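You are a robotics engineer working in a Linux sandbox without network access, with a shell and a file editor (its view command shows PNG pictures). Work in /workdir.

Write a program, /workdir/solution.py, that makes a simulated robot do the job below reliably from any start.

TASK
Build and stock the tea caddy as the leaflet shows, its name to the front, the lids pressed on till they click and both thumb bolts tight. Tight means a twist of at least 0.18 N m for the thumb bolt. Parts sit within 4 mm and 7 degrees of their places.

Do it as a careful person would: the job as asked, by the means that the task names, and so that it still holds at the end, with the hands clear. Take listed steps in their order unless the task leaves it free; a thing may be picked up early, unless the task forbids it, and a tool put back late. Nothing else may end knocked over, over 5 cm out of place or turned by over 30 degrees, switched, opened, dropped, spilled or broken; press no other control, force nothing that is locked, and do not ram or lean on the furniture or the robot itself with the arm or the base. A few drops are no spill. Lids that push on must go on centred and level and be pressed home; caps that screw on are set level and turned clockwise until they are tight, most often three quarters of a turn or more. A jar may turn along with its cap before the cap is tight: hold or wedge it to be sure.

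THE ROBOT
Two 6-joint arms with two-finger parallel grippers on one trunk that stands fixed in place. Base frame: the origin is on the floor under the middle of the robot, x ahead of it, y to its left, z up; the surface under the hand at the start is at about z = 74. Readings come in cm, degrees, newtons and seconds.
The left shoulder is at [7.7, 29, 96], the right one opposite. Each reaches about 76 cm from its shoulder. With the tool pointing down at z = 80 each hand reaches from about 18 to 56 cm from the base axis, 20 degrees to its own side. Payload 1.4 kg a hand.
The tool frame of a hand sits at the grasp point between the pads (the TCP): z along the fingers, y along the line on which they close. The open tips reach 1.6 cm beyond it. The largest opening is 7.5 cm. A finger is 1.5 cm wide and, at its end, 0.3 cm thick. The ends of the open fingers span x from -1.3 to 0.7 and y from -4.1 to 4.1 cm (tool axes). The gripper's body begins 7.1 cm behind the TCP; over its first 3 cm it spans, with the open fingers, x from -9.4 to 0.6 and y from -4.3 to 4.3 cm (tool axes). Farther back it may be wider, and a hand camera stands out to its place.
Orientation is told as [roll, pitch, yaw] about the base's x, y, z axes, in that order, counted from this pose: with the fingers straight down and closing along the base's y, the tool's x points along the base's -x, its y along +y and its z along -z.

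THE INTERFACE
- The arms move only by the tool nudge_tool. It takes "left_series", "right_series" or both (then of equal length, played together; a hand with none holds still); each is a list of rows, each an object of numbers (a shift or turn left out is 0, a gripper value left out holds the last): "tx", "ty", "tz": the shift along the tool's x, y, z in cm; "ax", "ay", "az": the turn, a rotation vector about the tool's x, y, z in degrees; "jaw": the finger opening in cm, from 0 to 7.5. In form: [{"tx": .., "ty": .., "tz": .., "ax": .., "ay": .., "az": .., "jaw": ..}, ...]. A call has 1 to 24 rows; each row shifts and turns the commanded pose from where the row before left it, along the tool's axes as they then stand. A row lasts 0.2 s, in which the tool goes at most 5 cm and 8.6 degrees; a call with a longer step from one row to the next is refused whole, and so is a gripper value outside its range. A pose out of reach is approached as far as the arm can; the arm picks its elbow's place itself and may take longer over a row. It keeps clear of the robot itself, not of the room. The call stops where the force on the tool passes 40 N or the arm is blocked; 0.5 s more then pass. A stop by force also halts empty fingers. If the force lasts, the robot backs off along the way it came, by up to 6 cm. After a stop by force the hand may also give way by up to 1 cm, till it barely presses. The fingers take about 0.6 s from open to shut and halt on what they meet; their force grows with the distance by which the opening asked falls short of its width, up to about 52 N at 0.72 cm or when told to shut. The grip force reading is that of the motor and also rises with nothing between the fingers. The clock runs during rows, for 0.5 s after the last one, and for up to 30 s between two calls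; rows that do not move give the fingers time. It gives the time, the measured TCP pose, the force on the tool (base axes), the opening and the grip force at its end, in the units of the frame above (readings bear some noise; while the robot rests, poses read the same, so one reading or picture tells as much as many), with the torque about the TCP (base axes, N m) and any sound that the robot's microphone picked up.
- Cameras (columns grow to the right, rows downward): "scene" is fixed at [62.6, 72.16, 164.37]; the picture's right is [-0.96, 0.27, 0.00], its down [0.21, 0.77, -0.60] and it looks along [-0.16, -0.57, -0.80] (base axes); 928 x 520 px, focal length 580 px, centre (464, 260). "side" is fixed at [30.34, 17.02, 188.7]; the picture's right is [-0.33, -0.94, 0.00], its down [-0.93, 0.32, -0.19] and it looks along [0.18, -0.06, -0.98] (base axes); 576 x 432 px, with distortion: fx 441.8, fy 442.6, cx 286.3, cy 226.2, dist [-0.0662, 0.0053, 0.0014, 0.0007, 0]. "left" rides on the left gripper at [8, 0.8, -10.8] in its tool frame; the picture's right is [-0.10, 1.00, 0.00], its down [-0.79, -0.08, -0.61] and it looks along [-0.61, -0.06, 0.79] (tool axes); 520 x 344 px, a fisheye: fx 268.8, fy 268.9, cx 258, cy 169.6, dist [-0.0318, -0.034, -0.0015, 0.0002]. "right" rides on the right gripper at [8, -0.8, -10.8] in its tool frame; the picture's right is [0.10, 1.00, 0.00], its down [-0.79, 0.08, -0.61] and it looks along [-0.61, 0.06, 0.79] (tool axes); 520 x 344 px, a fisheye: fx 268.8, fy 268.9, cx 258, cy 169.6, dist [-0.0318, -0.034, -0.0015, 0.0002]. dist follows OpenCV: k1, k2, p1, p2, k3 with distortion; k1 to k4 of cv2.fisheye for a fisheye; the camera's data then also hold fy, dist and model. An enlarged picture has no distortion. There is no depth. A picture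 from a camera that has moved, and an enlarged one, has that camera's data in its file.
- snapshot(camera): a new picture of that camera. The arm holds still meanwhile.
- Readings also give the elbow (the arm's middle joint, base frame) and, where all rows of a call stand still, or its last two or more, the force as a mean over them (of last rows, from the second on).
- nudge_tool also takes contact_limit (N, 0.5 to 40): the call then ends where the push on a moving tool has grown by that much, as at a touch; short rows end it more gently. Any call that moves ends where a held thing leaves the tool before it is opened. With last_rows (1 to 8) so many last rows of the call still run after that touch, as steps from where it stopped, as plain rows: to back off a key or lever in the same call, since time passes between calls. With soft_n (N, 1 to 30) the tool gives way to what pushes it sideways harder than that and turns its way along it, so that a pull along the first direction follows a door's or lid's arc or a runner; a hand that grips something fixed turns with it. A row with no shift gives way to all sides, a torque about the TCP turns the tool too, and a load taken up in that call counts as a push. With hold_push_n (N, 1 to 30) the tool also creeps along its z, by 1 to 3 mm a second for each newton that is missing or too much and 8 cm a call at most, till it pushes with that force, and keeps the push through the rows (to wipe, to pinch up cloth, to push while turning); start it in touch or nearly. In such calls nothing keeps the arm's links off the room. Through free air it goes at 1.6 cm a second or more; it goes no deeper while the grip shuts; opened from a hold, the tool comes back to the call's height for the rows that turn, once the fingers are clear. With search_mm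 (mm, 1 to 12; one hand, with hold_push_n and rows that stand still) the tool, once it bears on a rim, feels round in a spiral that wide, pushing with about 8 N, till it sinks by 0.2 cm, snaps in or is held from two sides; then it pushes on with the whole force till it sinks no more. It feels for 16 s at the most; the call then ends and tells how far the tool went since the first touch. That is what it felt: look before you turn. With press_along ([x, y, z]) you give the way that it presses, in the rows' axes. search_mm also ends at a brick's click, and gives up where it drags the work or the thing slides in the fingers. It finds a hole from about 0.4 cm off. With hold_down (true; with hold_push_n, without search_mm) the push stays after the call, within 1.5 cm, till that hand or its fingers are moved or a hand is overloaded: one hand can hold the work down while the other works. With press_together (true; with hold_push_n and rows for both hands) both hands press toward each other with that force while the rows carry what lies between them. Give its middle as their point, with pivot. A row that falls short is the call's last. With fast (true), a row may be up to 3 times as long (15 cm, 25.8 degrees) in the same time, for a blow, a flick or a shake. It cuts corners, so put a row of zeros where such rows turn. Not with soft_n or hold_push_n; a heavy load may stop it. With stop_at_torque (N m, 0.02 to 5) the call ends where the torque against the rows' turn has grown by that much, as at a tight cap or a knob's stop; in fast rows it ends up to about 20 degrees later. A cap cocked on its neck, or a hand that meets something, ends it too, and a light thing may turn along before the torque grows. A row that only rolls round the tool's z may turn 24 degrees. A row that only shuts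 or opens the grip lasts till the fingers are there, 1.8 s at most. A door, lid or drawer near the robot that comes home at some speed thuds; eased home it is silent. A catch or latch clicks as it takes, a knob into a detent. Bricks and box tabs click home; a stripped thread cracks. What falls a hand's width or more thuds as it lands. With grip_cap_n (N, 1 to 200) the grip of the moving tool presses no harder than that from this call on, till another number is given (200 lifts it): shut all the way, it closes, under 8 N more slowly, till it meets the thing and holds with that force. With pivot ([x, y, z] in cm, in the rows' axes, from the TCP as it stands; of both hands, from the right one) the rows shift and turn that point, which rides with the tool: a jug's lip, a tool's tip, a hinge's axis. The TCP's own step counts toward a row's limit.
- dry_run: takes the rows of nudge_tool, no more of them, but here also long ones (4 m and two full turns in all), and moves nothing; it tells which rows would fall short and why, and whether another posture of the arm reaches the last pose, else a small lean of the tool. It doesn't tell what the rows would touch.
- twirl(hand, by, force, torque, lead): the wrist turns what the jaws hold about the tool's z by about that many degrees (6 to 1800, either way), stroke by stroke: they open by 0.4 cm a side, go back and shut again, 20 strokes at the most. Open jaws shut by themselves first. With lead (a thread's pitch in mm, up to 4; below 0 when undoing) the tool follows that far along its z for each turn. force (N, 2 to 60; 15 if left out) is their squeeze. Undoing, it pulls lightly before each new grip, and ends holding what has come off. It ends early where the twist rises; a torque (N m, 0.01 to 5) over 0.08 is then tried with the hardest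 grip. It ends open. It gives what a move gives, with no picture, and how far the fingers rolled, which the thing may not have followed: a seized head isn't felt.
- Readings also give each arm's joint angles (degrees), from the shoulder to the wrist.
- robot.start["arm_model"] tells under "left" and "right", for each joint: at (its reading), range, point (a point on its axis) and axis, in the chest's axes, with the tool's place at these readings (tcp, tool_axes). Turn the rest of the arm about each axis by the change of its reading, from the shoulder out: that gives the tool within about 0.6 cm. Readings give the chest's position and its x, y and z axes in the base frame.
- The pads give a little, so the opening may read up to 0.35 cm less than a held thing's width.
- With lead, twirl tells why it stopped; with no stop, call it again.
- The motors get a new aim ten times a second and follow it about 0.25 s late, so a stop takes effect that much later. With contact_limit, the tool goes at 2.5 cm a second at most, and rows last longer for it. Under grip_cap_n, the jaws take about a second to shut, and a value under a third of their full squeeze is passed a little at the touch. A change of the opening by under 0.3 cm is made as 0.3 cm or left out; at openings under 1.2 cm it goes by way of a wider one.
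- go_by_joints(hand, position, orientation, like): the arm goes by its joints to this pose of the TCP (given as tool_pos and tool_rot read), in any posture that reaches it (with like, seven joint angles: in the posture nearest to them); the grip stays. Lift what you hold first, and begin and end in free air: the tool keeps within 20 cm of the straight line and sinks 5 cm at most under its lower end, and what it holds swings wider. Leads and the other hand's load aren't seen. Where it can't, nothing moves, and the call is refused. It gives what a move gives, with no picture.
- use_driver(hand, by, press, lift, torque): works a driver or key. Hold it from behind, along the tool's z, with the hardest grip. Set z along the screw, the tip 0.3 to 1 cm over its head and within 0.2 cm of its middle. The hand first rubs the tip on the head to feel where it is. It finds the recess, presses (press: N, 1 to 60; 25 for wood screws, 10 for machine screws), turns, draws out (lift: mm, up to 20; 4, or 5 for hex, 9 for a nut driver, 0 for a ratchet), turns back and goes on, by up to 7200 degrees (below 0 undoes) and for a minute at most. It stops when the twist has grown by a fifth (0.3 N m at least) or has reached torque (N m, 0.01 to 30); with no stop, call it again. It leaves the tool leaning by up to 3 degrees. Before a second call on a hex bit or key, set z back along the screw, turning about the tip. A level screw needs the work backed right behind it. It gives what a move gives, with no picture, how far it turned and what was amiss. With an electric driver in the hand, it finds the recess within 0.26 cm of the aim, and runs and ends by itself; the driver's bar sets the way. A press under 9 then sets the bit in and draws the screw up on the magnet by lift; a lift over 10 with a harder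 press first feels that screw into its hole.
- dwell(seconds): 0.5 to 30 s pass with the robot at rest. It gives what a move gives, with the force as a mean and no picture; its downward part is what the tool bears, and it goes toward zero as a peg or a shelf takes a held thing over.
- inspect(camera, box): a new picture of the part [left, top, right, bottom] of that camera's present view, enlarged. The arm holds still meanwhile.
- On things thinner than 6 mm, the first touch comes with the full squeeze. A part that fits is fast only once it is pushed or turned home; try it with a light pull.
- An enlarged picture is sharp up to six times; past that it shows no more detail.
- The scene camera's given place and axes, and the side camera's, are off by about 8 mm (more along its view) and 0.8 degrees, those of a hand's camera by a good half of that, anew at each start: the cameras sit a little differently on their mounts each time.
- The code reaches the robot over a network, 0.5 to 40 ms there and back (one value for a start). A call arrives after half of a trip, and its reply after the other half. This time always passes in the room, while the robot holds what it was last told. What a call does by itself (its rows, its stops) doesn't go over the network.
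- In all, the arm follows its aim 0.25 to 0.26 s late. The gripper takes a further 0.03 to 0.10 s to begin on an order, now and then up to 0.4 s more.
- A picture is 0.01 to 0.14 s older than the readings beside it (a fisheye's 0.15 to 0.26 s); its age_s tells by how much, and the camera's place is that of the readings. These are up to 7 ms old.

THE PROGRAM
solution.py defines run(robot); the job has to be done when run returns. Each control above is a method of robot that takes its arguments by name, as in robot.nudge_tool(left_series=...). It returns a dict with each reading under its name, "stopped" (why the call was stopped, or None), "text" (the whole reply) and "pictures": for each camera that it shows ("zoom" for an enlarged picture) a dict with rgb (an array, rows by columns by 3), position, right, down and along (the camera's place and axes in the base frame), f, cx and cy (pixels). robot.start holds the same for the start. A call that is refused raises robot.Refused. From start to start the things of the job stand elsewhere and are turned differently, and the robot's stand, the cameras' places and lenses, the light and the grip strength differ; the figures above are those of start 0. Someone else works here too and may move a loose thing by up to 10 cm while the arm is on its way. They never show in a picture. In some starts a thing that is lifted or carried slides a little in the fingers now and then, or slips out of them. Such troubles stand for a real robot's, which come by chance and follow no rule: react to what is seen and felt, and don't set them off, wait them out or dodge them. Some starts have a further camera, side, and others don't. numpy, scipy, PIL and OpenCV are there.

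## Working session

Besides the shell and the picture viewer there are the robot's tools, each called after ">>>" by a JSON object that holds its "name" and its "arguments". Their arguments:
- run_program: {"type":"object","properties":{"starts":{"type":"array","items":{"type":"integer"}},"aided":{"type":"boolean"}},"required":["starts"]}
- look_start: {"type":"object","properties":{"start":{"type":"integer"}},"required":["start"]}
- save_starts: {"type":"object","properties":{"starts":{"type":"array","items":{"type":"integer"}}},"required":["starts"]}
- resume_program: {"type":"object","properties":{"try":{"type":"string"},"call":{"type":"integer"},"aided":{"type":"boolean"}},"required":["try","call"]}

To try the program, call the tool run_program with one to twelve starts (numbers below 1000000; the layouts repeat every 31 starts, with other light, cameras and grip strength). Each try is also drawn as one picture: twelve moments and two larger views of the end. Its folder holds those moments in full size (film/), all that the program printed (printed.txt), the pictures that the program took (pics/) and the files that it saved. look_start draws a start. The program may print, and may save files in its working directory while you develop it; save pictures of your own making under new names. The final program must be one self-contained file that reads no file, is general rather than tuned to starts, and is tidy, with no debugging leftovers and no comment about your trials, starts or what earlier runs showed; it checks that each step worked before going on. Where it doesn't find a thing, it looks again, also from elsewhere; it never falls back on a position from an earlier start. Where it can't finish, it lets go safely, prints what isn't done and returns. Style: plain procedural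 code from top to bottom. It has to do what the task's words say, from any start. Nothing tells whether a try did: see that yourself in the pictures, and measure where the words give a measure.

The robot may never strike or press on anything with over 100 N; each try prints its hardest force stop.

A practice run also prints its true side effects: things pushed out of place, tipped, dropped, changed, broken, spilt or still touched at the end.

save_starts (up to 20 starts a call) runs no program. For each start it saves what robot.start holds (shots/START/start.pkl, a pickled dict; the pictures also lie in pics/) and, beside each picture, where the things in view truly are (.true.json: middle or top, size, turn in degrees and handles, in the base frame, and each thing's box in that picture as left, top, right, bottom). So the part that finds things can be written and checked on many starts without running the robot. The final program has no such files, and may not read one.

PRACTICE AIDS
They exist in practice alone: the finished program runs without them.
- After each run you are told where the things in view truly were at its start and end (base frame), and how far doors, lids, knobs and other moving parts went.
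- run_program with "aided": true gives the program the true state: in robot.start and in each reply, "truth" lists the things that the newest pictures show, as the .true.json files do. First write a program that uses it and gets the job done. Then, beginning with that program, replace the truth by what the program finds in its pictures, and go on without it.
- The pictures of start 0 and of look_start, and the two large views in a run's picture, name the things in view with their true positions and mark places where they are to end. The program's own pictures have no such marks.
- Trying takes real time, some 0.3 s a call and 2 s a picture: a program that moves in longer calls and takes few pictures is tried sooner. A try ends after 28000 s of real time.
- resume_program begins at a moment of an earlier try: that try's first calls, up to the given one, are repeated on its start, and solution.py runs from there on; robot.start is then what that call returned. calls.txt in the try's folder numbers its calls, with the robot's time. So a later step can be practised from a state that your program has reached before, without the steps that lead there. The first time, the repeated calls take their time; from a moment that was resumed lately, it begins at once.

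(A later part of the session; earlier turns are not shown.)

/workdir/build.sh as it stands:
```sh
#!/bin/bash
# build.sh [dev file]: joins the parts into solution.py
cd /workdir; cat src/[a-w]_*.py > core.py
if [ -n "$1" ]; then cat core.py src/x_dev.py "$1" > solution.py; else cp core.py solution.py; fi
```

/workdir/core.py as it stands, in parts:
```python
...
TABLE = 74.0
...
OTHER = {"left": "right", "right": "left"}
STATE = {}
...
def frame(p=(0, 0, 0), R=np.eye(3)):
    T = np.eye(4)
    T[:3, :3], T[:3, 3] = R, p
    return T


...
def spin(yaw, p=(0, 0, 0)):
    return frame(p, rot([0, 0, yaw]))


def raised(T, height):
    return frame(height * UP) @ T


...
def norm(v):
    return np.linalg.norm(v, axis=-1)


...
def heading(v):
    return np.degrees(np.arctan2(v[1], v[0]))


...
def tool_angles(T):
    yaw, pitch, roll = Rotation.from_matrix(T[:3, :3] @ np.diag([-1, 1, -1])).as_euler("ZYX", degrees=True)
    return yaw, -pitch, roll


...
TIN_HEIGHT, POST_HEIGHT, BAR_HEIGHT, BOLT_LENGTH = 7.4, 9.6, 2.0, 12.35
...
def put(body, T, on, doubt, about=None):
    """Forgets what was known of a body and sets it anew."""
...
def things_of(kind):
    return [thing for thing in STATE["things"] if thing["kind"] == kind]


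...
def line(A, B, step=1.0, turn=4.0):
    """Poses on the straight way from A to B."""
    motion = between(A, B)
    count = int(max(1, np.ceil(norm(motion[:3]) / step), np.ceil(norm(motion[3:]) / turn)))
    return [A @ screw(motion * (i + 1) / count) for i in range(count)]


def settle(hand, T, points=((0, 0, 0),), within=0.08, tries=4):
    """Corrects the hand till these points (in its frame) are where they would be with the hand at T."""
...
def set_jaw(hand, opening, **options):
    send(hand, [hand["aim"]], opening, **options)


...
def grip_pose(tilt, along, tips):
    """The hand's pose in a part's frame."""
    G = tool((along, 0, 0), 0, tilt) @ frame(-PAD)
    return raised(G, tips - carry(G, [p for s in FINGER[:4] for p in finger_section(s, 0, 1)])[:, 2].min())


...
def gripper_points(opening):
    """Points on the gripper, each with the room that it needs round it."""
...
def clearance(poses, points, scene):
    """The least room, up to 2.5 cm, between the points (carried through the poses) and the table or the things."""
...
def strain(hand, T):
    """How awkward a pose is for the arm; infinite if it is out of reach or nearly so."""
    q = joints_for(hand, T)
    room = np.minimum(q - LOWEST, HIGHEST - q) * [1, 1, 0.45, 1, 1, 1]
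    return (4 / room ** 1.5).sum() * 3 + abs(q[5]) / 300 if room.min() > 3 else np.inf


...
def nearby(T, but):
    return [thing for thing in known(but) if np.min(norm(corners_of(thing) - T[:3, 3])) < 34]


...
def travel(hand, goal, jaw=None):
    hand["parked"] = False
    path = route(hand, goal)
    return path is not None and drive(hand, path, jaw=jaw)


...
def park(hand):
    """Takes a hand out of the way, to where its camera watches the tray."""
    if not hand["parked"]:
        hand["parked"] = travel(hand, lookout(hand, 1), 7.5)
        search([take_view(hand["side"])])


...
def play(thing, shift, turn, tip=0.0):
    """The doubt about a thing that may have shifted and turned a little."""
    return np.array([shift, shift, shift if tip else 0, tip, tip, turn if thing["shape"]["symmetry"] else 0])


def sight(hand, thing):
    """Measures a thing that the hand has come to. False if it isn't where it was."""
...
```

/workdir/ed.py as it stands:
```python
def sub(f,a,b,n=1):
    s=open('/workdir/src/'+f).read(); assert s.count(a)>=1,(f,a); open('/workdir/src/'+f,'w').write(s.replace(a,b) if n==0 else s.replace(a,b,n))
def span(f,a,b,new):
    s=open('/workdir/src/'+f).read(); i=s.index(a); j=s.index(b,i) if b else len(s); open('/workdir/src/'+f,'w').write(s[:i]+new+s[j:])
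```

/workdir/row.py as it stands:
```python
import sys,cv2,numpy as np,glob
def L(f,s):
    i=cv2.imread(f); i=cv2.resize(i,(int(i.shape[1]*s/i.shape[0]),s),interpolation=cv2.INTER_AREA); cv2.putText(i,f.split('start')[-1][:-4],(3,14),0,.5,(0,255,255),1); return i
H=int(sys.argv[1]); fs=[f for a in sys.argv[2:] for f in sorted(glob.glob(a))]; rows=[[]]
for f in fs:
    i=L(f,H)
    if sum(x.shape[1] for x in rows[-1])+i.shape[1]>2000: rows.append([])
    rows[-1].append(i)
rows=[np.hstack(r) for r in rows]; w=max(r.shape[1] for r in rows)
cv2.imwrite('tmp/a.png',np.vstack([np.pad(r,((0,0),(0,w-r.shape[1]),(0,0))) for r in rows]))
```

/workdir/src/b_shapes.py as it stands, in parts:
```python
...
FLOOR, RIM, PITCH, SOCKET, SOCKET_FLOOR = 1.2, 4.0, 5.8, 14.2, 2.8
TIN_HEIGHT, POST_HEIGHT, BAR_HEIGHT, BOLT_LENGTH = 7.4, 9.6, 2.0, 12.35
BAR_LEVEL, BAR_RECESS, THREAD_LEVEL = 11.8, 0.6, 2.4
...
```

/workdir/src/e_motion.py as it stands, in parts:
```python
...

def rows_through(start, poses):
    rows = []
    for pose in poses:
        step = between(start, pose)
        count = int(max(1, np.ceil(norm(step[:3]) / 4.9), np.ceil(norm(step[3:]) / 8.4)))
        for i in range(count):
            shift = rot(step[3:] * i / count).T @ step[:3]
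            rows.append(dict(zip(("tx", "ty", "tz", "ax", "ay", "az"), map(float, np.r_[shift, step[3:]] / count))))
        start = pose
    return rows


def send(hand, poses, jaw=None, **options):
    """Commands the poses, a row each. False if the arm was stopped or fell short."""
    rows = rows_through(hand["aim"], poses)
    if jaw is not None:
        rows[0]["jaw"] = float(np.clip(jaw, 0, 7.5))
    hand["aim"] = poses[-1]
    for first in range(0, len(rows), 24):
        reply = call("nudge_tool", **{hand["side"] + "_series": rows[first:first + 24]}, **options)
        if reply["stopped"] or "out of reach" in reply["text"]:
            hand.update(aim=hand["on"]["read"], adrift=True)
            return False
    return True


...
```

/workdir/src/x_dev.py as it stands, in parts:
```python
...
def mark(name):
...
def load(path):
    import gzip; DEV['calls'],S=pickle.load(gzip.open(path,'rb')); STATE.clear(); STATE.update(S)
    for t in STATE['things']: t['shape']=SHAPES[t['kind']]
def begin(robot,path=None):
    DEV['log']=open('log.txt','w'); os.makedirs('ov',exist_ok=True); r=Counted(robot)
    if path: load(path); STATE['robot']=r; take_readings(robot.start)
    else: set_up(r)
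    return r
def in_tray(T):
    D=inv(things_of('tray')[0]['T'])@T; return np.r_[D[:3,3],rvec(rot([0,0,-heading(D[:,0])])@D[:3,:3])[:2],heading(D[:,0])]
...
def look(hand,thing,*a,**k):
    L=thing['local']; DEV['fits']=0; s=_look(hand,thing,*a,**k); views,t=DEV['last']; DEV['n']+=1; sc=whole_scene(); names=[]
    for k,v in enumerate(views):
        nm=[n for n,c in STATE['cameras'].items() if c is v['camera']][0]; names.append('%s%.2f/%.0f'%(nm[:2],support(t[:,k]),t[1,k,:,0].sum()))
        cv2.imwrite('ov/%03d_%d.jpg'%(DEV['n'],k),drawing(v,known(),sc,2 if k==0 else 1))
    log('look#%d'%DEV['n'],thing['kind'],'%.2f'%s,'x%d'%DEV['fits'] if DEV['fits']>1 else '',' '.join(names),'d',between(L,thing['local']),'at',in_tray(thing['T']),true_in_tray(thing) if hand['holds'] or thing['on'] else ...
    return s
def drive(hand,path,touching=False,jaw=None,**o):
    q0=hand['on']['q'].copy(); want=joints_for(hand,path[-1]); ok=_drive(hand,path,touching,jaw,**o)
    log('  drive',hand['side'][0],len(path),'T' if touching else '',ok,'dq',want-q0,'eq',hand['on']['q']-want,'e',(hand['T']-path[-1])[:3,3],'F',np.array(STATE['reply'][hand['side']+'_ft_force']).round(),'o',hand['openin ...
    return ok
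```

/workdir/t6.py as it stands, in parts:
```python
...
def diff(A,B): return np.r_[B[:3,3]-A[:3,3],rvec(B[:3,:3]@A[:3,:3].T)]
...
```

View /workdir/runs/019_start5/film.png

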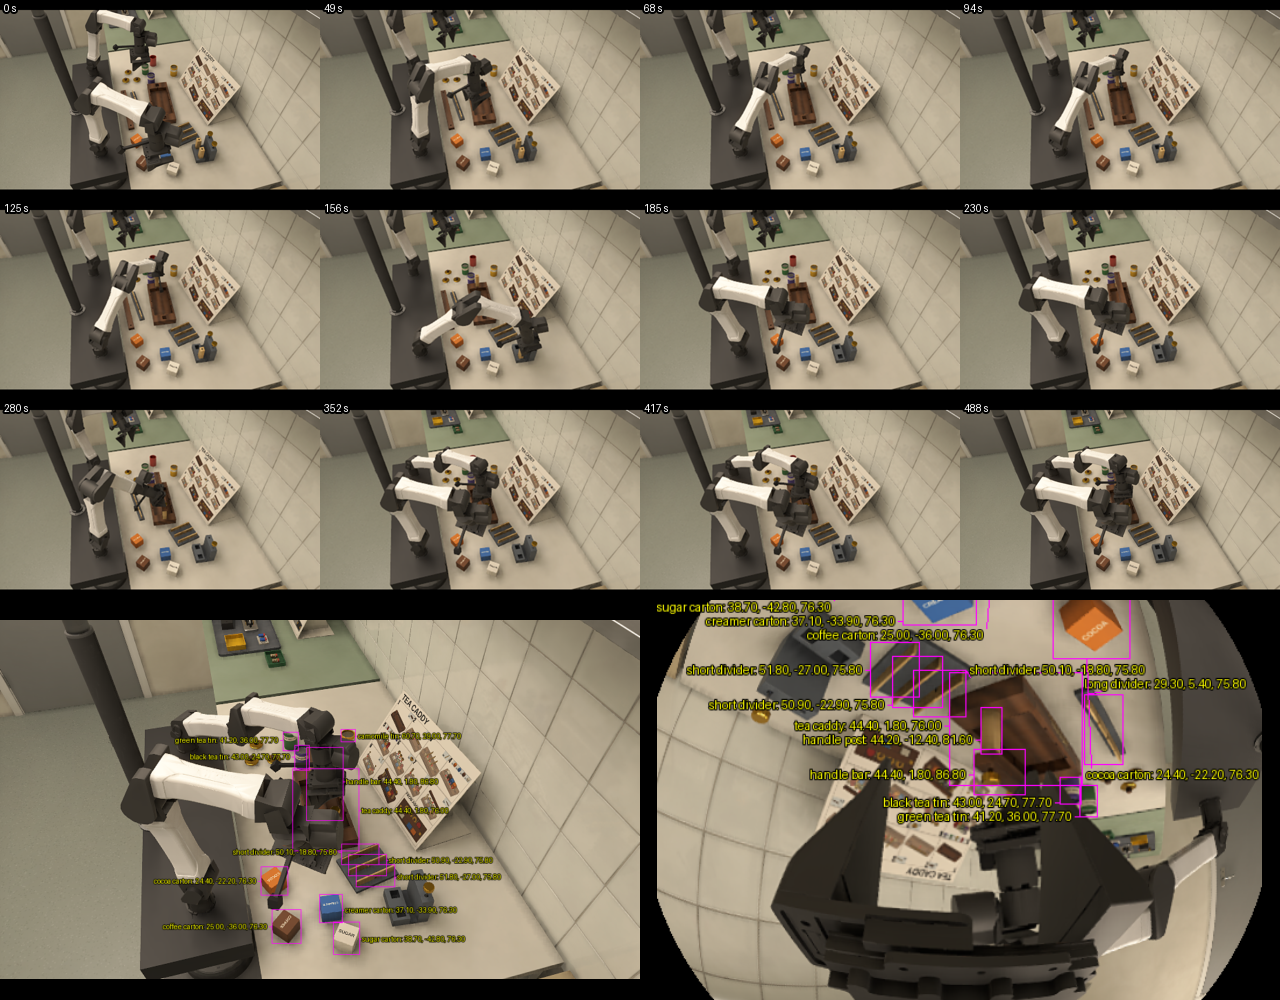

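```bash
cd /workdir; cat > t26.py <<'EOF'
import sys
exec(open('core.py').read()); exec(open('src/x_dev.py').read())
load('runs/018_start5/state_18.pkl')
for hand in STATE['hands'].values(): print(hand['side'],hand['on']['errors'][:12])
for (x,y) in ((42,12),(45,17),(50,20),(55,12),(55,34),(42,-16),(48,-5),(55,6),(55,-16)):
  for hand in STATE['hands'].values():
    out=[]
    for tilt in (0,10,20,30,40,50):
        G=grip_pose(tilt,0,BOLT_LENGTH+.3)
        ys=[yaw for yaw in range(-150,151,10) if max(strain(hand,spin(yaw,(x,y,TABLE+z))@G) for z in (1.4,4.5))<np.inf]
        runs=np.split(np.array(ys),np.flatnonzero(np.diff(ys)>10)+1)
        out.append('%d:%s'%(tilt,','.join('%d..%d'%(r[0],r[-1]) for r in runs if len(r))))
    print(x,y,hand['side'][0],' '.join(out))
EOF
OMP_NUM_THREADS=1 python3 t26.py; tail -5 runs/019_start5/printed.txt
```

```text
left [-0.87  1.17 -0.38  3.36 -0.87 -1.15  0.    0.14 -0.13  0.25  0.71  0.  ]
right [ 0.64  0.44  0.16 -2.41  1.    1.18  0.    0.39  0.18  0.35  0.88  0.  ]
42 12 l 0:-140..90 10:-140..80 20:-130..80 30:-130..70 40:-120..60 50:-110..60
42 12 r 0: 10: 20: 30:10..80 40:0..100 50:-10..110
45 17 l 0:-130..90 10:-130..90 20:-130..90 30:-120..80 40:-110..70 50:-100..70
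45 17 r 0: 10: 20: 30: 40:30..70 50:10..90
50 20 l 0:-130..-70,50..100 10:-120..100 20:-110..80 30:-100..70 40:-100..70 50:-90..70
50 20 r 0: 10: 20: 30: 40: 50:
55 12 l 0: 10: 20:-60..20 30:-80..40 40:-90..50 50:-90..50
55 12 r 0: 10: 20: 30: 40: 50:20..60
55 34 l 0:-110..-110,120..120 10: 20:-70..80 30:-70..80 40:-70..80 50:-70..80
55 34 r 0: 10: 20: 30: 40: 50:
42 -16 l 0: 10: 20: 30: 40:-90..-10 50:-100..0
42 -16 r 0:-100..130 10:-90..130 20:-80..120 30:-70..110 40:-70..110 50:-60..100
48 -5 l 0: 10: 20: 30:-80..0 40:-100..20 50:-100..20
48 -5 r 0: 10: 20:-30..90 30:-40..100 40:-40..100 50:-40..100
55 6 l 0: 10: 20: 30:-70..20 40:-80..30 50:-90..40
55 6 r 0: 10: 20: 30: 40:20..50 50:-10..80
55 -16 l 0: 10: 20: 30: 40: 50:
55 -16 r 0: 10: 20:-20..50 30:-50..80 40:-50..80 50:-50..80
[-14.16  -0.11   3.11] [43.41  3.36] 85.33659298300141
462.1 ['fingers rolled: 0.0', 'strokes: 0', 'stopped: the jaws are shut, and hold nothing'] [-0.07, -0.09, 0.06] 0.0
[-14.17  -0.11   3.05] [43.41  3.36] 85.3348555841244
482.5 ['fingers rolled: 0.0', 'strokes: 0', 'stopped: the jaws are shut, and hold nothing'] [-0.08, -0.1, -0.02] 0.0
[-14.18  -0.11   3.25] [43.41  3.36] 85.33374508335767
```

```bash
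cd /workdir; cat > src/j_bolts.py <<'EOF'
# ---------------------------------------------------------------- tightening the bolts

BOLT_TIPS = BOLT_LENGTH + 0.3
BOLT_HOME = BAR_LEVEL + BAR_HEIGHT - BOLT_LENGTH
STROKE_OPENING = 4.4


def on_bolt(bolt, yaw, tilt):
    """The hand's pose for a grip on the head of an upright bolt."""
    return spin(yaw, bolt["T"][:3, 3]) @ grip_pose(tilt, 0, BOLT_TIPS)


def plan_strokes(bolt):
    """The hand, its tilt and the headings from and to which it can best turn a bolt."""
    best, points, scene = (np.inf, None), gripper_points(STROKE_OPENING), nearby(bolt["T"], [bolt])
    yaws = np.arange(120, -121, -10)
    for hand, tilt in itertools.product(STATE["hands"].values(), (20, 30, 40, 50)):
        poses = [on_bolt(bolt, yaw, tilt) for yaw in yaws]
        costs = np.array([max(strain(hand, raised(T, rise)) for rise in (-1, 3)) for T in poses])
        for k in np.flatnonzero(costs < np.inf):
            if clearance(poses[k:k + 1], points, scene) < 0:
                costs[k] = np.inf
        for first, count in itertools.product(range(len(yaws)), (4, 6, 8, 10, 12)):
            if first + count < len(yaws):
                cost = costs[first:first + count + 1].max() + 15 / count + tilt / 60
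                best = min(best, (cost, (hand, tilt, yaws[first], yaws[first + count])), key=lambda option: option[0])
    return best[1]


def arc(bolt, tilt, start, end, drop=0.0):
    count = int(abs(end - start) / 7) + 1
    return [raised(on_bolt(bolt, start + (end - start) * (i + 1) / count, tilt), -drop * (i + 1) / count)
            for i in range(count)]


EOF
cat > e5.py <<'EOF'
def run(robot):
    n=os.path.basename(os.getcwd()); 
    for s in (5,6,8):
        load('/workdir/runs/018_start%d/state_18.pkl'%s)
        if norm(np.array(STATE['reply']['right_tool_pos'])-robot.start['right_tool_pos'])+norm(np.array(STATE['reply']['left_tool_pos'])-robot.start['left_tool_pos'])<.3: break
    r=begin(robot,'/workdir/runs/018_start%d/state_18.pkl'%s); STATE['heard']=''
    tray=things_of('tray')[0]; b=[t for t in things_of('bolt') if t['done']][0]
    h,tilt,y0,y1=plan_strokes(b); print(s,h['side'],tilt,y0,y1); side=h['side']
    park(STATE['hands'][OTHER[side]])
    def height():
        look(h,b,[np.array([.03,.03,.15,.3,.3,0])],None,True); return in_tray(b['T'])[:3]
    travel(h,raised(on_bolt(b,y0,tilt),3),STROKE_OPENING); print(sight(h,b),height())
    for k in range(14):
        H=on_bolt(b,y0,tilt); drive(h,line(h['T'],H,.7)); settle(h,H,within=.1)
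        set_jaw(h,0,grip_cap_n=200); o=h['opening']; t0=STATE['reply'][side+'_ft_torque']
        ok=drive(h,arc(b,tilt,y0,y1,.1),True,stop_at_torque=.2); rep=STATE['reply']
        yaw=tool_angles(h['T'])[0]
        set_jaw(h,STROKE_OPENING); drive(h,arc(b,tilt,yaw,y0)); sight(h,b)
        print(k,'%.0f'%rep['time'],ok,rep['stopped'],'%.0f'%yaw,o,t0[2],rep[side+'_ft_torque'],rep[side+'_ft_force'],height(),tray['T'][:2,3],'%.1f'%heading(tray['T'][:,0]),STATE['heard'])
EOF
./build.sh e5.py
```

```text
(no output)
```

>>> {"name": "resume_program", "arguments": {"try": "018_start5", "call": 204}}

```text
start 5: the program ran to its end; ended at 486 s after 124 calls; force stops 0; side effects: none; picture: runs/020_start5/film.png
truly, at the start (base frame, cm): tea caddy middle [44.1, 2.8, 76.0], turned -95.0 degrees; long divider middle [29.3, 5.4, 75.8], turned -86.0 degrees; short divider middle [50.1, -18.8, 75.8], turned -78.0 degrees; short divider middle [50.9, -22.9, 75.8], turned -78.0 degrees; short divider middle [51.8, -27.0, 75.8], turned -78.0 degrees; sugar carton middle [38.7, -42.8, 76.3], turned -36.0 degrees; coffee carton middle [25.0, -36.0, 76.3], turned -139.0 degrees; creamer carton middle [37.1, -33.9, 76.3], turned 174.0 degrees; cocoa carton middle [24.4, -22.2, 76.3], turned -154.0 degrees; black tea tin middle [43.0, 24.7, 77.7], turned -18.0 degrees; green tea tin middle [41.2, 36.0, 77.7], turned 72.0 degrees; camomile tin middle [60.7, 29.0, 77.7], turned 53.0 degrees; spoon beaker middle [48.9, 44.4, 77.7], turned 177.0 degrees; handle post middle [54.7, -34.4, 79.2], turned -96.0 degrees; handle post middle [54.2, -40.0, 79.2], turned -96.0 degrees; handle bar middle [22.7, 3.7, 75.0], turned -89.0 degrees
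truly, at the end (base frame, cm): tea caddy middle [44.1, 2.7, 76.0], turned -96.0 degrees; long divider middle [29.3, 5.4, 75.8], turned -86.0 degrees; short divider middle [50.1, -18.8, 75.8], turned -78.0 degrees; short divider middle [50.9, -22.9, 75.8], turned -78.0 degrees; short divider middle [51.8, -27.0, 75.8], turned -78.0 degrees; sugar carton middle [38.7, -42.8, 76.3], turned -36.0 degrees; coffee carton middle [25.0, -36.0, 76.3], turned -139.0 degrees; creamer carton middle [37.1, -33.9, 76.3], turned 174.0 degrees; cocoa carton middle [24.4, -22.2, 76.3], turned -154.0 degrees; black tea tin middle [43.0, 24.7, 77.7], turned -18.0 degrees; green tea tin middle [41.2, 36.0, 77.7], turned 72.0 degrees; camomile tin middle [60.7, 29.0, 77.7], turned 53.0 degrees; spoon beaker middle [48.9, 44.4, 77.7], turned 177.0 degrees; handle post middle [45.4, 16.9, 81.6], turned -6.0 degrees; handle post middle [42.7, -11.4, 81.6], turned -96.0 degrees; handle bar middle [44.0, 2.7, 86.8], turned -95.0 degrees
5 right 20 90 -30
False [-14.21  -0.06   2.23]
0 299 True None -30 2.56 0.03 [0.1, 0.01, 0.07] [-1.0, -1.8, -2.2] [-14.21  -0.08   2.09] [43.46  3.38] 85.0 
1 312 True None -30 2.55 -0.02 [0.05, -0.07, 0.03] [-2.5, -2.1, -0.2] [-14.2   -0.08   2.1 ] [43.44  3.35] 85.0 
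2 326 True None -30 2.58 0.01 [-0.01, 0.01, 0.08] [-1.6, -1.4, -0.6] [-14.19  -0.08   2.03] [43.45  3.36] 85.0 
3 341 True None -30 2.56 0.01 [0.06, -0.07, 0.05] [-2.4, -0.9, -0.5] [-14.18  -0.07   2.04] [43.44  3.35] 85.0 
4 354 True None -30 2.56 -0.04 [0.01, -0.03, 0.05] [-2.3, -1.8, 0.3] [-14.17  -0.07   2.01] [43.43  3.34] 84.9 
5 369 True None -30 2.58 -0.05 [0.02, -0.02, 0.05] [-1.8, -1.2, -0.4] [-14.17  -0.06   1.98] [43.43  3.33] 84.9 
6 384 True None -30 2.55 0.02 [0.08, -0.08, -0.01] [-2.7, -2.5, -0.2] [-14.19  -0.06   1.98] [43.43  3.33] 84.9 
7 397 True None -30 2.56 0.01 [-0.06, 0.11, 0.0] [-1.1, -2.5, 0.8] [-14.21  -0.06   1.98] [43.43  3.33] 84.9 
8 410 True None -30 2.58 0.05 [0.0, 0.03, 0.03] [-1.8, -1.7, -0.2] [-14.24  -0.06   1.96] [43.42  3.31] 84.9 
9 424 True None -30 2.55 -0.01 [-0.24, 0.16, 0.04] [-2.2, 0.5, 0.9] [-14.28  -0.07   1.95] [43.42  3.32] 84.9 
10 439 True None -30 2.58 0.04 [-0.02, 0.1, 0.04] [-1.0, -1.6, -0.5] [-14.32  -0.06   1.95] [43.41  3.3 ] 84.8 
11 453 True None -30 2.58 -0.05 [0.23, -0.13, 0.05] [-3.0, -2.9, 1.3] [-14.35  -0.07   1.91] [43.41  3.29] 84.8 
12 466 True None -29 2.55 0.02 [0.09, -0.08, 0.05] [-2.2, -1.9, -0.4] [-14.39  -0.07   1.91] [43.4   3.29] 84.8 
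13 480 True None -30 2.56 -0.02 [-0.06, -0.03, 0.06] [-3.3, -2.0, 0.6] [-14.41  -0.06   1.89] [43.4   3.29] 84.8
```

```bash
cd /workdir; grep -v drive runs/020_start5/log.txt | cut -c1-200 | head -40; grep drive runs/020_start5/log.txt | sed -n 1,14p| cut -c1-200; ls runs/020_start5/ov | tail -5; python3 row.py 420 'runs/020_start5/ov/002_*' 'runs/020_start5/ov/030_*'
```

```text
207/290 look#1 bolt 0.26 x2 ri0.73/153 d [-0.01  0.02 -0.01 -0.18  0.06  0.  ] at [ -14.22    0.08    2.31    2.13    0.58 -180.  ] 
209/290 look#2 bolt 0.52 x2 ri0.24/9 d [-0.02  0.15 -0.09 -1.35 -0.05 -0.  ] at [-14.21  -0.06   2.23   0.97   0.46 180.  ] 
215/304 look#3 bolt 0.58  ri0.77/141 d [ 0.    0.02 -0.05 -0.17  0.07 -0.  ] at [-14.21  -0.08   2.18   0.8    0.53 180.  ] 
217/304 look#4 bolt 0.58  ri0.54/11 sc0.61/16 d [-0.    0.   -0.09 -0.04 -0.04 -0.  ] at [-14.21  -0.08   2.09   0.76   0.49 180.  ] 
223/317 look#5 bolt 0.73  ri0.79/137 d [-0.01 -0.   -0.   -0.02 -0.04 -0.  ] at [-14.2   -0.08   2.09   0.74   0.45 180.  ] 
225/317 look#6 bolt 0.60  ri0.65/11 sc0.57/15 d [-0.   -0.    0.   -0.06 -0.02 -0.  ] at [-14.2   -0.08   2.1    0.68   0.43 179.99] 
232/331 look#7 bolt 0.73  ri0.79/138 d [-0.    0.   -0.02 -0.07  0.09  0.  ] at [-14.2   -0.08   2.08   0.61   0.52 180.  ] 
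234/331 look#8 bolt 0.60  ri0.55/10 sc0.64/15 d [-0.   -0.   -0.05 -0.06 -0.01  0.  ] at [-14.19  -0.08   2.03   0.55   0.52 180.  ] 
242/346 look#9 bolt 0.62  ri0.77/139 d [-0.01  0.   -0.01 -0.03  0.04  0.  ] at [-14.18  -0.08   2.03   0.52   0.56 180.  ] 
244/346 look#10 bolt 0.56  ri0.50/11 sc0.61/15 d [-0.01 -0.    0.01 -0.08  0.01  0.  ] at [-14.18  -0.07   2.04   0.44   0.57 180.  ] 
250/360 look#11 bolt 0.69  ri0.78/138 d [-0.   -0.   -0.02 -0.05  0.09  0.  ] at [-14.17  -0.07   2.02   0.39   0.67 180.  ] 
252/360 look#12 bolt 0.57 x2 ri0.57/11 d [ 0.   -0.   -0.01 -0.02  0.    0.  ] at [-14.17  -0.07   2.01   0.37   0.67 180.  ] 
259/375 look#13 bolt 0.64  ri0.79/139 d [-0.   -0.   -0.02 -0.02  0.1   0.  ] at [-14.17  -0.06   1.99   0.36   0.77 180.  ] 
261/375 look#14 bolt 0.56 x2 ri0.56/11 d [-0.   -0.01 -0.01 -0.02 -0.01 -0.  ] at [-14.17  -0.06   1.98   0.33   0.76 180.  ] 
268/389 look#15 bolt 0.62  ri0.79/138 d [-0.01 -0.   -0.02 -0.05  0.04 -0.  ] at [-14.16  -0.06   1.96   0.28   0.8  180.  ] 
270/389 look#16 bolt 0.54 x2 ri0.51/11 d [ 0.02  0.01  0.02 -0.15 -0.01  0.  ] at [-14.19  -0.06   1.98   0.13   0.78 180.  ] 
276/402 look#17 bolt 0.60  ri0.80/138 d [ 0.   -0.01 -0.02  0.14  0.1   0.  ] at [-14.19  -0.05   1.96   0.27   0.89 180.  ] 
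278/402 look#18 bolt 0.53 x2 ri0.51/11 d [ 0.02  0.01  0.02 -0.13 -0.02  0.  ] at [-14.21  -0.06   1.98   0.14   0.87 180.  ] 
284/416 look#19 bolt 0.56  ri0.79/140 d [ 0.01 -0.   -0.02  0.07  0.07  0.  ] at [-14.22  -0.06   1.96   0.21   0.94 180.  ] 
286/416 look#20 bolt 0.50 x2 ri0.44/10 d [ 0.03  0.01 -0.   -0.14 -0.05  0.  ] at [ -14.24   -0.06    1.96    0.07    0.89 -180.  ] 
293/430 look#21 bolt 0.52 x2 ri0.81/139 d [ 0.01 -0.   -0.02  0.12  0.07  0.  ] at [ -14.25   -0.06    1.94    0.18    0.97 -180.  ] 
295/430 look#22 bolt 0.48 x2 ri0.44/10 d [ 0.03  0.01  0.01 -0.2  -0.01 -0.  ] at [ -14.28   -0.07    1.95   -0.02    0.95 -180.  ] 
302/445 look#23 bolt 0.58  ri0.79/139 d [ 0.01 -0.01 -0.01  0.22 -0.01  0.  ] at [ -14.29   -0.06    1.94    0.2     0.95 -180.  ] 
304/445 look#24 bolt 0.51 x2 ri0.50/11 d [ 0.03  0.01  0.01 -0.02 -0.01 -0.  ] at [ -14.32   -0.06    1.95    0.18    0.93 -180.  ] 
310/458 look#25 bolt 0.48 x2 ri0.81/140 d [ 0.01  0.   -0.02  0.03 -0.    0.  ] at [ -14.32   -0.06    1.93    0.21    0.93 -180.  ] 
312/458 look#26 bolt 0.51 x2 ri0.45/10 d [ 0.02  0.01 -0.01 -0.21 -0.1   0.  ] at [ -14.35   -0.07    1.91    0.      0.83 -180.  ] 
318/472 look#27 bolt 0.53 x2 ri0.79/141 d [ 0.01 -0.   -0.01  0.1   0.01  0.  ] at [ -14.36   -0.07    1.9     0.11    0.84 -180.  ] 
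320/472 look#28 bolt 0.50 x2 ri0.43/11 d [ 0.03 -0.    0.01 -0.1  -0.06  0.  ] at [ -14.39   -0.07    1.91    0.      0.78 -180.  ] 
326/485 look#29 bolt 0.60  ri0.78/139 d [ 0.01 -0.01 -0.01  0.25  0.04  0.  ] at [ -14.4    -0.05    1.9     0.25    0.83 -180.  ] 
328/485 look#30 bolt 0.51 x2 ri0.51/11 d [ 0.01  0.   -0.01  0.13 -0.03 -0.  ] at [ -14.41   -0.06    1.89    0.38    0.8  -180.  ] 
206/290   drive r 24  True dq [-13.21  23.76 -47.87  63.02 -52.64 -92.6 ] eq [-0.01  0.31 -0.09 -0.27  0.1   0.24] e [ 0.16  0.14 -0.2 ] F [-2. -1. -1.] o 4.37
210/293   drive r 5  True dq [-0.28  0.53  5.83 -6.16 -0.28 -0.73] eq [ 0.06 -0.28  0.44 -0.57  0.18  0.12] e [ 0.03 -0.    0.  ] F [-0.  0.  1.] o 4.37
212/299   drive r 18 T True dq [  4.81  -1.     1.17  -2.36  36.02 121.81] eq [-0.16  0.31 -0.05  0.13 -0.05  0.09] e [-0.01 -0.07 -0.2 ] F [-1. -2. -2.] o 2.56
214/304   drive r 18  True dq [  -4.78    0.63   -1.63    2.6   -36.04 -121.8 ] eq [ 0.1   0.11 -0.25  0.13  0.19 -0.02] e [0.04 0.04 0.03] F [-3. -2. -1.] o 4.35
218/306   drive r 1  True dq [-0.23 -0.21  0.5  -0.34 -0.23  0.01] eq [-0.04 -0.26  0.32 -0.12 -0.05 -0.05] e [-0.07 -0.05  0.04] F [ 1.  0. -0.] o 4.35
220/312   drive r 18 T True dq [  5.04  -0.64   1.34  -2.46  36.32 122.06] eq [-0.13 -0.21  0.09 -0.08  0.03 -0.22] e [-0.04 -0.09  0.19] F [-2. -2. -0.] o 2.55
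222/317   drive r 18  True dq [  -4.72    1.32   -1.88    2.61  -36.08 -122.09] eq [-0.01  0.19 -0.18  0.2  -0.02  0.27] e [-0.03 -0.01 -0.06] F [-3. -0. -0.] o 4.45
226/319   drive r 1  True dq [-0.19 -0.41  0.42 -0.21  0.04 -0.33] eq [-0.21 -0.2   0.46 -0.44 -0.06 -0.29] e [ 0.07 -0.14 -0.05] F [2. 1. 0.] o 4.45
227/320   drive r 1  True dq [ 0.22  0.21 -0.46  0.44  0.06  0.29] eq [ 0.07 -0.15  0.2  -0.11 -0.02 -0.06] e [-0.06  0.03  0.01] F [-3. -0.  0.] o 4.45
229/326   drive r 18 T True dq [  4.92  -0.96   1.83  -3.09  36.05 122.14] eq [-0.11 -0.05 -0.12  0.3  -0.3   0.04] e [-0.16  0.03  0.1 ] F [-2. -1. -1.] o 2.58
231/331   drive r 18  True dq [  -4.78    0.62   -1.      1.91  -35.71 -121.99] eq [ 0.16  0.15 -0.19  0.25  0.11 -0.14] e [-0.05  0.07 -0.03] F [-3.  0. -2.] o 4.37
235/333   drive r 1  True dq [-0.3  -0.21  0.33 -0.33 -0.1   0.08] eq [ 0.06  0.12 -0.32  0.16 -0.23 -0.05] e [0.03 0.13 0.07] F [ 1.  1. -1.] o 4.37
236/334   drive r 1  True dq [-0.05 -0.12  0.32 -0.16  0.23  0.05] eq [ 0.07 -0.44  0.43 -0.53 -0.12  0.03] e [0.01 0.09 0.13] F [-0.  0. -0.] o 4.37
237/335   drive r 1  True dq [-0.06  0.44 -0.44  0.53  0.12 -0.03] eq [ 0.09 -0.01 -0.21  0.18 -0.02  0.18] e [-0.02  0.07  0.1 ] F [-2. -0. -0.] o 4.37
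026_0.jpg
027_0.jpg
028_0.jpg
029_0.jpg
030_0.jpg
```

View /workdir/tmp/a.png

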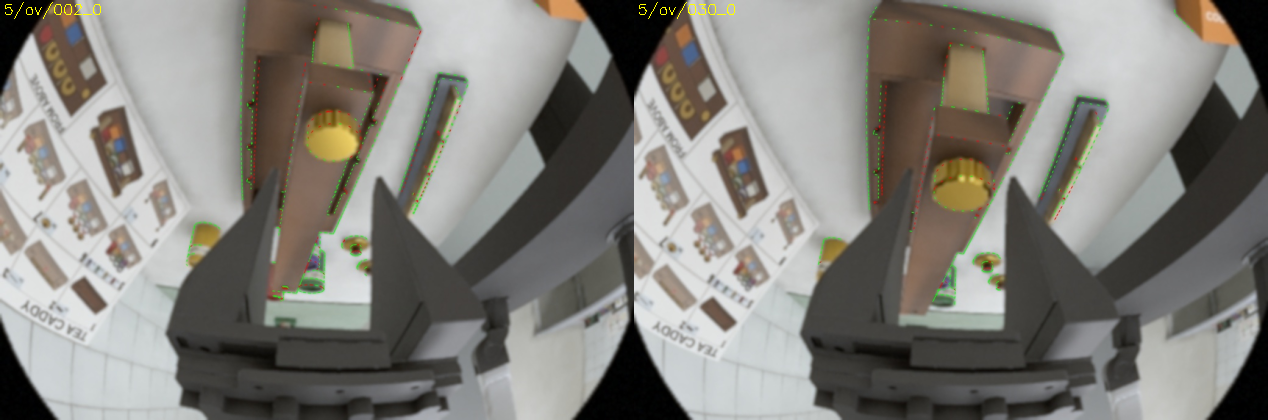

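```bash
cd /workdir; python3 - <<'EOF'
from ed import *
sub('src/j_bolts.py','(4, 6, 8, 10, 12)','(4, 6, 8, 10, 12, 14, 16, 18)')
sub('src/j_bolts.py','15 / count','25 / count')
sub('src/e_motion.py','''def rows_through(start, poses):''','''def rows_through(start, poses, pace):''')
sub('src/e_motion.py','np.ceil(norm(step[:3]) / 4.9), np.ceil(norm(step[3:]) / 8.4)','np.ceil(norm(step[:3]) / 4.9), np.ceil(norm(step[3:]) / 8.4 / pace)')
sub('src/e_motion.py','rows_through(hand["aim"], poses)','rows_through(hand["aim"], poses, 3 if options.get("fast") else 1)')
sub('src/j_bolts.py','''def arc(bolt, tilt, start, end, drop=0.0):
    count = int(abs(end - start) / 7) + 1''','''def arc(bolt, tilt, start, end, step, drop=0.0):
    count = int(abs(end - start) / step) + 1''')
EOF
cat > e5.py <<'EOF'
def run(robot):
    for s in (5,6,8):
        load('/workdir/runs/018_start%d/state_18.pkl'%s)
        if norm(np.array(STATE['reply']['right_tool_pos'])-robot.start['right_tool_pos'])+norm(np.array(STATE['reply']['left_tool_pos'])-robot.start['left_tool_pos'])<.3: break
    r=begin(robot,'/workdir/runs/018_start%d/state_18.pkl'%s); STATE['heard']=''
    tray=things_of('tray')[0]; b=[t for t in things_of('bolt') if t['done']][0]
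    h,tilt,y0,y1=plan_strokes(b); print(s,h['side'],tilt,y0,y1); side=h['side']
    park(STATE['hands'][OTHER[side]])
    def height():
        z=b['local'][2,3]; put(b,tray['T']@frame((np.sign(b['local'][0,3])*SOCKET,0,z)),tray,np.array([.03,.03,.15,.1,.1,0]))
        look(h,b,[play(tray,.2,1)],None,True,tray); return in_tray(b['T'])[2].round(2)
    travel(h,raised(on_bolt(b,y0,tilt),3),STROKE_OPENING); print(height(),height())
    stops=0
    for k in range(34):
        H=on_bolt(b,y0,tilt); settle(h,H,within=.15,tries=2)
        set_jaw(h,0,grip_cap_n=200); o=h['opening']; t0=STATE['reply'][side+'_ft_torque']
        ok=drive(h,arc(b,tilt,y0,y1,8,.05),True,stop_at_torque=.2); rep=STATE['reply']
        yaw=tool_angles(h['T'])[0]
        if not ok: mark('stop%d'%stops)
        set_jaw(h,STROKE_OPENING); drive(h,arc(b,tilt,yaw,y0,16),fast=True)
        z=height() if k%3==0 or not ok or k>15 else ''
        print(k,'%.0f'%rep['time'],rep['stopped'] or '','%.0f'%yaw,rep[side+'_ft_torque'][2],z,tray['T'][:2,3] if z else '','%.1f'%heading(tray['T'][:,0]) if z else '',STATE['heard'])
        if k==14: mark('mid')
        stops+=not ok
        if stops==3: break
EOF
./build.sh e5.py
```

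```text
Traceback (most recent call last):
  File "<stdin>", line 2, in <module>
  File "/workdir/ed.py", line 2, in sub
    s=open('/workdir/src/'+f).read(); assert s.count(a)>=1,(f,a); open('/workdir/src/'+f,'w').write(s.replace(a,b) if n==0 else s.replace(a,b,n))
      ~~~~^^^^^^^^^^^^^^^^^^^
FileNotFoundError: [Errno 2] No such file or directory: '/workdir/src/src/j_bolts.py'
```

>>> {"name": "resume_program", "arguments": {"try": "018_start5", "call": 204}}

```text
start 5: the program crashed; ended at 296 s after 10 calls; force stops 0; side effects: caddy bolt is still touched; picture: runs/021_start5/film.png
truly, at the start (base frame, cm): tea caddy middle [44.1, 2.8, 76.0], turned -95.0 degrees; long divider middle [29.3, 5.4, 75.8], turned -86.0 degrees; short divider middle [50.1, -18.8, 75.8], turned -78.0 degrees; short divider middle [50.9, -22.9, 75.8], turned -78.0 degrees; short divider middle [51.8, -27.0, 75.8], turned -78.0 degrees; sugar carton middle [38.7, -42.8, 76.3], turned -36.0 degrees; coffee carton middle [25.0, -36.0, 76.3], turned -139.0 degrees; creamer carton middle [37.1, -33.9, 76.3], turned 174.0 degrees; cocoa carton middle [24.4, -22.2, 76.3], turned -154.0 degrees; black tea tin middle [43.0, 24.7, 77.7], turned -18.0 degrees; green tea tin middle [41.2, 36.0, 77.7], turned 72.0 degrees; camomile tin middle [60.7, 29.0, 77.7], turned 53.0 degrees; spoon beaker middle [48.9, 44.4, 77.7], turned 177.0 degrees; handle post middle [54.7, -34.4, 79.2], turned -96.0 degrees; handle post middle [54.2, -40.0, 79.2], turned -96.0 degrees; handle bar middle [22.7, 3.7, 75.0], turned -89.0 degrees
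truly, at the end (base frame, cm): tea caddy middle [44.1, 2.8, 76.0], turned -95.0 degrees; long divider middle [29.3, 5.4, 75.8], turned -86.0 degrees; short divider middle [50.1, -18.8, 75.8], turned -78.0 degrees; short divider middle [50.9, -22.9, 75.8], turned -78.0 degrees; short divider middle [51.8, -27.0, 75.8], turned -78.0 degrees; sugar carton middle [38.7, -42.8, 76.3], turned -36.0 degrees; coffee carton middle [25.0, -36.0, 76.3], turned -139.0 degrees; creamer carton middle [37.1, -33.9, 76.3], turned 174.0 degrees; cocoa carton middle [24.4, -22.2, 76.3], turned -154.0 degrees; black tea tin middle [43.0, 24.7, 77.7], turned -18.0 degrees; green tea tin middle [41.2, 36.0, 77.7], turned 72.0 degrees; camomile tin middle [60.7, 29.0, 77.7], turned 53.0 degrees; spoon beaker middle [48.9, 44.4, 77.7], turned 177.0 degrees; handle post middle [45.4, 17.0, 81.6], turned -5.0 degrees; handle post middle [42.8, -11.3, 81.6], turned -95.0 degrees; handle bar middle [44.0, 2.8, 86.8], turned -95.0 degrees
5 right 20 90 -30
2.22 2.13
Traceback (most recent call last):
  File "solution.py", line 1739, in run
    ok=drive(h,arc(b,tilt,y0,y1,8,.05),True,stop_at_torque=.2); rep=STATE['reply']
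               ~~~^^^^^^^^^^^^^^^^^^^^
TypeError: arc() takes from 4 to 5 positional arguments but 6 were given
```

```bash
cd /workdir; python3 - <<'EOF'
from ed import *
sub('j_bolts.py','(4, 6, 8, 10, 12)','(4, 6, 8, 10, 12, 14, 16, 18)')
sub('j_bolts.py','15 / count','25 / count')
sub('e_motion.py','''def rows_through(start, poses):''','''def rows_through(start, poses, pace):''')
sub('e_motion.py','np.ceil(norm(step[:3]) / 4.9), np.ceil(norm(step[3:]) / 8.4)','np.ceil(norm(step[:3]) / 4.9), np.ceil(norm(step[3:]) / 8.4 / pace)')
sub('e_motion.py','rows_through(hand["aim"], poses)','rows_through(hand["aim"], poses, 3 if options.get("fast") else 1)')
sub('j_bolts.py','''def arc(bolt, tilt, start, end, drop=0.0):
    count = int(abs(end - start) / 7) + 1''','''def arc(bolt, tilt, start, end, step, drop=0.0):
    count = int(abs(end - start) / step) + 1''')
EOF
./build.sh e5.py; python3 -m py_compile solution.py && echo ok
```

```text
ok
```

>>> {"name": "resume_program", "arguments": {"try": "018_start5", "call": 204}}

```text
start 5: the program ran to its end; ended at 455 s after 90 calls; force stops 0; side effects: none; picture: runs/022_start5/film.png
truly, at the start (base frame, cm): tea caddy middle [44.1, 2.8, 76.0], turned -95.0 degrees; long divider middle [29.3, 5.4, 75.8], turned -86.0 degrees; short divider middle [50.1, -18.8, 75.8], turned -78.0 degrees; short divider middle [50.9, -22.9, 75.8], turned -78.0 degrees; short divider middle [51.8, -27.0, 75.8], turned -78.0 degrees; sugar carton middle [38.7, -42.8, 76.3], turned -36.0 degrees; coffee carton middle [25.0, -36.0, 76.3], turned -139.0 degrees; creamer carton middle [37.1, -33.9, 76.3], turned 174.0 degrees; cocoa carton middle [24.4, -22.2, 76.3], turned -154.0 degrees; black tea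 tin middle [43.0, 24.7, 77.7], turned -18.0 degrees; green tea tin middle [41.2, 36.0, 77.7], turned 72.0 degrees; camomile tin middle [60.7, 29.0, 77.7], turned 53.0 degrees; spoon beaker middle [48.9, 44.4, 77.7], turned 177.0 degrees; handle post middle [54.7, -34.4, 79.2], turned -96.0 degrees; handle post middle [54.2, -40.0, 79.2], turned -96.0 degrees; handle bar middle [22.7, 3.7, 75.0], turned -89.0 degrees
truly, at the end (base frame, cm): tea caddy middle [44.0, 2.7, 76.0], turned -96.0 degrees; long divider middle [29.3, 5.4, 75.8], turned -86.0 degrees; short divider middle [50.1, -18.8, 75.8], turned -78.0 degrees; short divider middle [50.9, -22.9, 75.8], turned -78.0 degrees; short divider middle [51.8, -27.0, 75.8], turned -78.0 degrees; sugar carton middle [38.7, -42.8, 76.3], turned -36.0 degrees; coffee carton middle [25.0, -36.0, 76.3], turned -139.0 degrees; creamer carton middle [37.1, -33.9, 76.3], turned 174.0 degrees; cocoa carton middle [24.4, -22.2, 76.3], turned -154.0 degrees; black tea tin middle [43.0, 24.7, 77.7], turned -18.0 degrees; green tea tin middle [41.2, 36.0, 77.7], turned 72.0 degrees; camomile tin middle [60.7, 29.0, 77.7], turned 53.0 degrees; spoon beaker middle [48.9, 44.4, 77.7], turned 177.0 degrees; handle post middle [45.4, 16.9, 81.6], turned -6.0 degrees; handle post middle [42.6, -11.4, 81.6], turned -96.0 degrees; handle bar middle [44.0, 2.7, 86.8], turned -96.0 degrees
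5 right 20 110 -50
2.33 2.32
0 302  -50 0.01 2.29 [43.44  3.29] 84.9 
1 314  -50 0.01    
2 324  -50 0.06    
3 334  -50 0.07 2.2 [43.43  3.28] 84.8 
4 346  -50 0.02    
5 357  -50 0.04    
6 366  -50 -0.02 2.11 [43.36  3.32] 84.9 
7 378  -50 0.05    
8 388  -50 0.04    
9 398  -50 0.03 1.99 [43.35  3.31] 84.9 
10 409  -50 0.03    
11 419  -50 0.04    
12 429  -50 0.03 1.9 [43.38  3.29] 84.7 
13 440 stopped in row 14 (right hand): the torque grew by the amount asked; the commanded pose is now the measured one 13 -0.06 1.81 [43.38  3.27] 84.7 
14 447 stopped in row 3 (right hand): the torque grew by the amount asked; the commanded pose is now the measured one 105 -0.17 1.77 [43.3   3.31] 84.7 
15 453 stopped in row 3 (right hand): the torque grew by the amount asked; the commanded pose is now the measured one 108 -0.11 1.74 [43.35  3.29] 84.7
```

```bash
cd /workdir; grep -n "MARK" runs/022_start5/log.txt; tail -22 runs/022_start5/log.txt | cut -c1-220; ls runs/022_start5/ov | tail -4;  python3 row.py 420 'runs/022_start5/ov/010_*'
```

```text
40:277/440 MARK stop0 real 371
46:284/447 MARK stop1 real 385
49:288/449 MARK mid real 391
52:290/453 MARK stop2 real 396
267/419   drive r 21 T True dq [  5.5   -0.48   0.9   -2.06  40.68 164.37] eq [-0.23 -0.   -0.04 -0.1   0.1  -0.46] e [ 0.12 -0.17  0.02] F [ 0. -0.  1.] o 2.55
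269/422   drive r 10  True dq [  -5.2     0.82   -1.37    2.76  -40.62 -164.43] eq [-0.08  0.1   0.13 -0.18 -0.28  0.03] e [-0.01  0.02 -0.12] F [-4. -1. -1.] o 4.45
271/429   drive r 21 T True dq [  5.52  -1.07   1.51  -2.63  40.9  164.88] eq [-0.21 -0.13  0.46 -0.36  0.11 -0.12] e [ 0.03 -0.2  -0.11] F [-2. -2.  0.] o 2.55
273/433   drive r 11  True dq [  -5.37    0.62   -1.21    2.59  -40.66 -164.47] eq [ 0.08 -0.18  0.24 -0.12  0.03 -0.15] e [-0.06  0.03  0.02] F [-2. -0. -0.] o 4.44
275/433 look#7 bolt 0.33 x2 ri0.65/132 d [-0.   -0.   -0.09  0.   -0.01 -0.  ] at [-14.2   -0.     1.9    0.    -0.01  -0.  ] 
277/436   TEXT nudge_tool stopped in row 14 (right hand): the torque grew by the amount asked; the commanded pose is now the measured one
277/440   drive r 21 T False dq [  5.49  -0.69   1.29  -2.84  40.8  164.5 ] eq [ -2.08  -7.76  12.58 -20.95 -14.84 -64.58] e [ 0.04 -0.42  0.13] F [ 0. -1.  0.] o 2.55
277/440 MARK stop0 real 371
279/443   drive r 7  True dq [ -3.49   8.47 -13.7   23.48 -25.85 -99.34] eq [ 0.12  0.25  0.02  0.35  0.03 -0.72] e [-0.15  0.01 -0.19] F [-3.  0. -2.] o 4.45
281/443 look#8 bolt 0.46 x2 ri0.67/134 d [-0.   -0.   -0.09  0.   -0.01  0.  ] at [-14.2   -0.     1.81   0.    -0.01  -0.  ] 
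282/445   drive r 1  True dq [-0.23 -0.31  0.26 -0.5  -0.02  0.6 ] eq [ 0.    0.12 -0.01 -0.09  0.03 -0.15] e [ 0.04  0.01 -0.08] F [3. 1. 1.] o 4.45
284/446   TEXT nudge_tool stopped in row 3 (right hand): the torque grew by the amount asked; the commanded pose is now the measured one
284/447   drive r 21 T False dq [  5.62  -0.84   1.21  -2.63  40.48 164.79] eq [  -5.38   -0.54    0.98   -0.31  -40.34 -159.5 ] e [ 0.31 -0.69 -0.02] F [-1.  0. -0.] o 2.58
284/447 MARK stop1 real 385
286/449   drive r 1  True dq [-0.13  1.27 -2.21  3.03 -0.09 -4.56] eq [-0.05  0.47 -0.3   0.48 -0.06 -1.08] e [-0.01 -0.04 -0.19] F [-1. -0. -0.] o 4.37
288/449 look#9 bolt 0.42 x2 ri0.65/137 d [-0.    0.   -0.05 -0.   -0.    0.  ] at [-14.2    0.     1.77  -0.    -0.     0.  ] 
288/449 MARK mid real 391
290/452   TEXT nudge_tool stopped in row 3 (right hand): the torque grew by the amount asked; the commanded pose is now the measured one
290/453   drive r 21 T False dq [  5.78  -1.46   2.05  -3.31  40.57 166.  ] eq [  -5.68    0.71   -0.88    1.7   -40.51 -162.77] e [ 0.39 -0.79 -0.09] F [-2. -1. -1.] o 2.56
290/453 MARK stop2 real 396
292/454   drive r 1  True dq [-0.09  0.2  -0.66  1.06 -0.19 -1.47] eq [-0.02  0.55 -0.77  0.93  0.   -1.08] e [ 0.02 -0.02 -0.05] F [-2. -1. -1.] o 4.35
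294/454 look#10 bolt 0.42 x2 ri0.65/136 d [-0.   -0.   -0.03  0.   -0.    0.  ] at [-14.2   -0.     1.74   0.    -0.     0.  ] 
007_0.jpg
008_0.jpg
009_0.jpg
010_0.jpg
```

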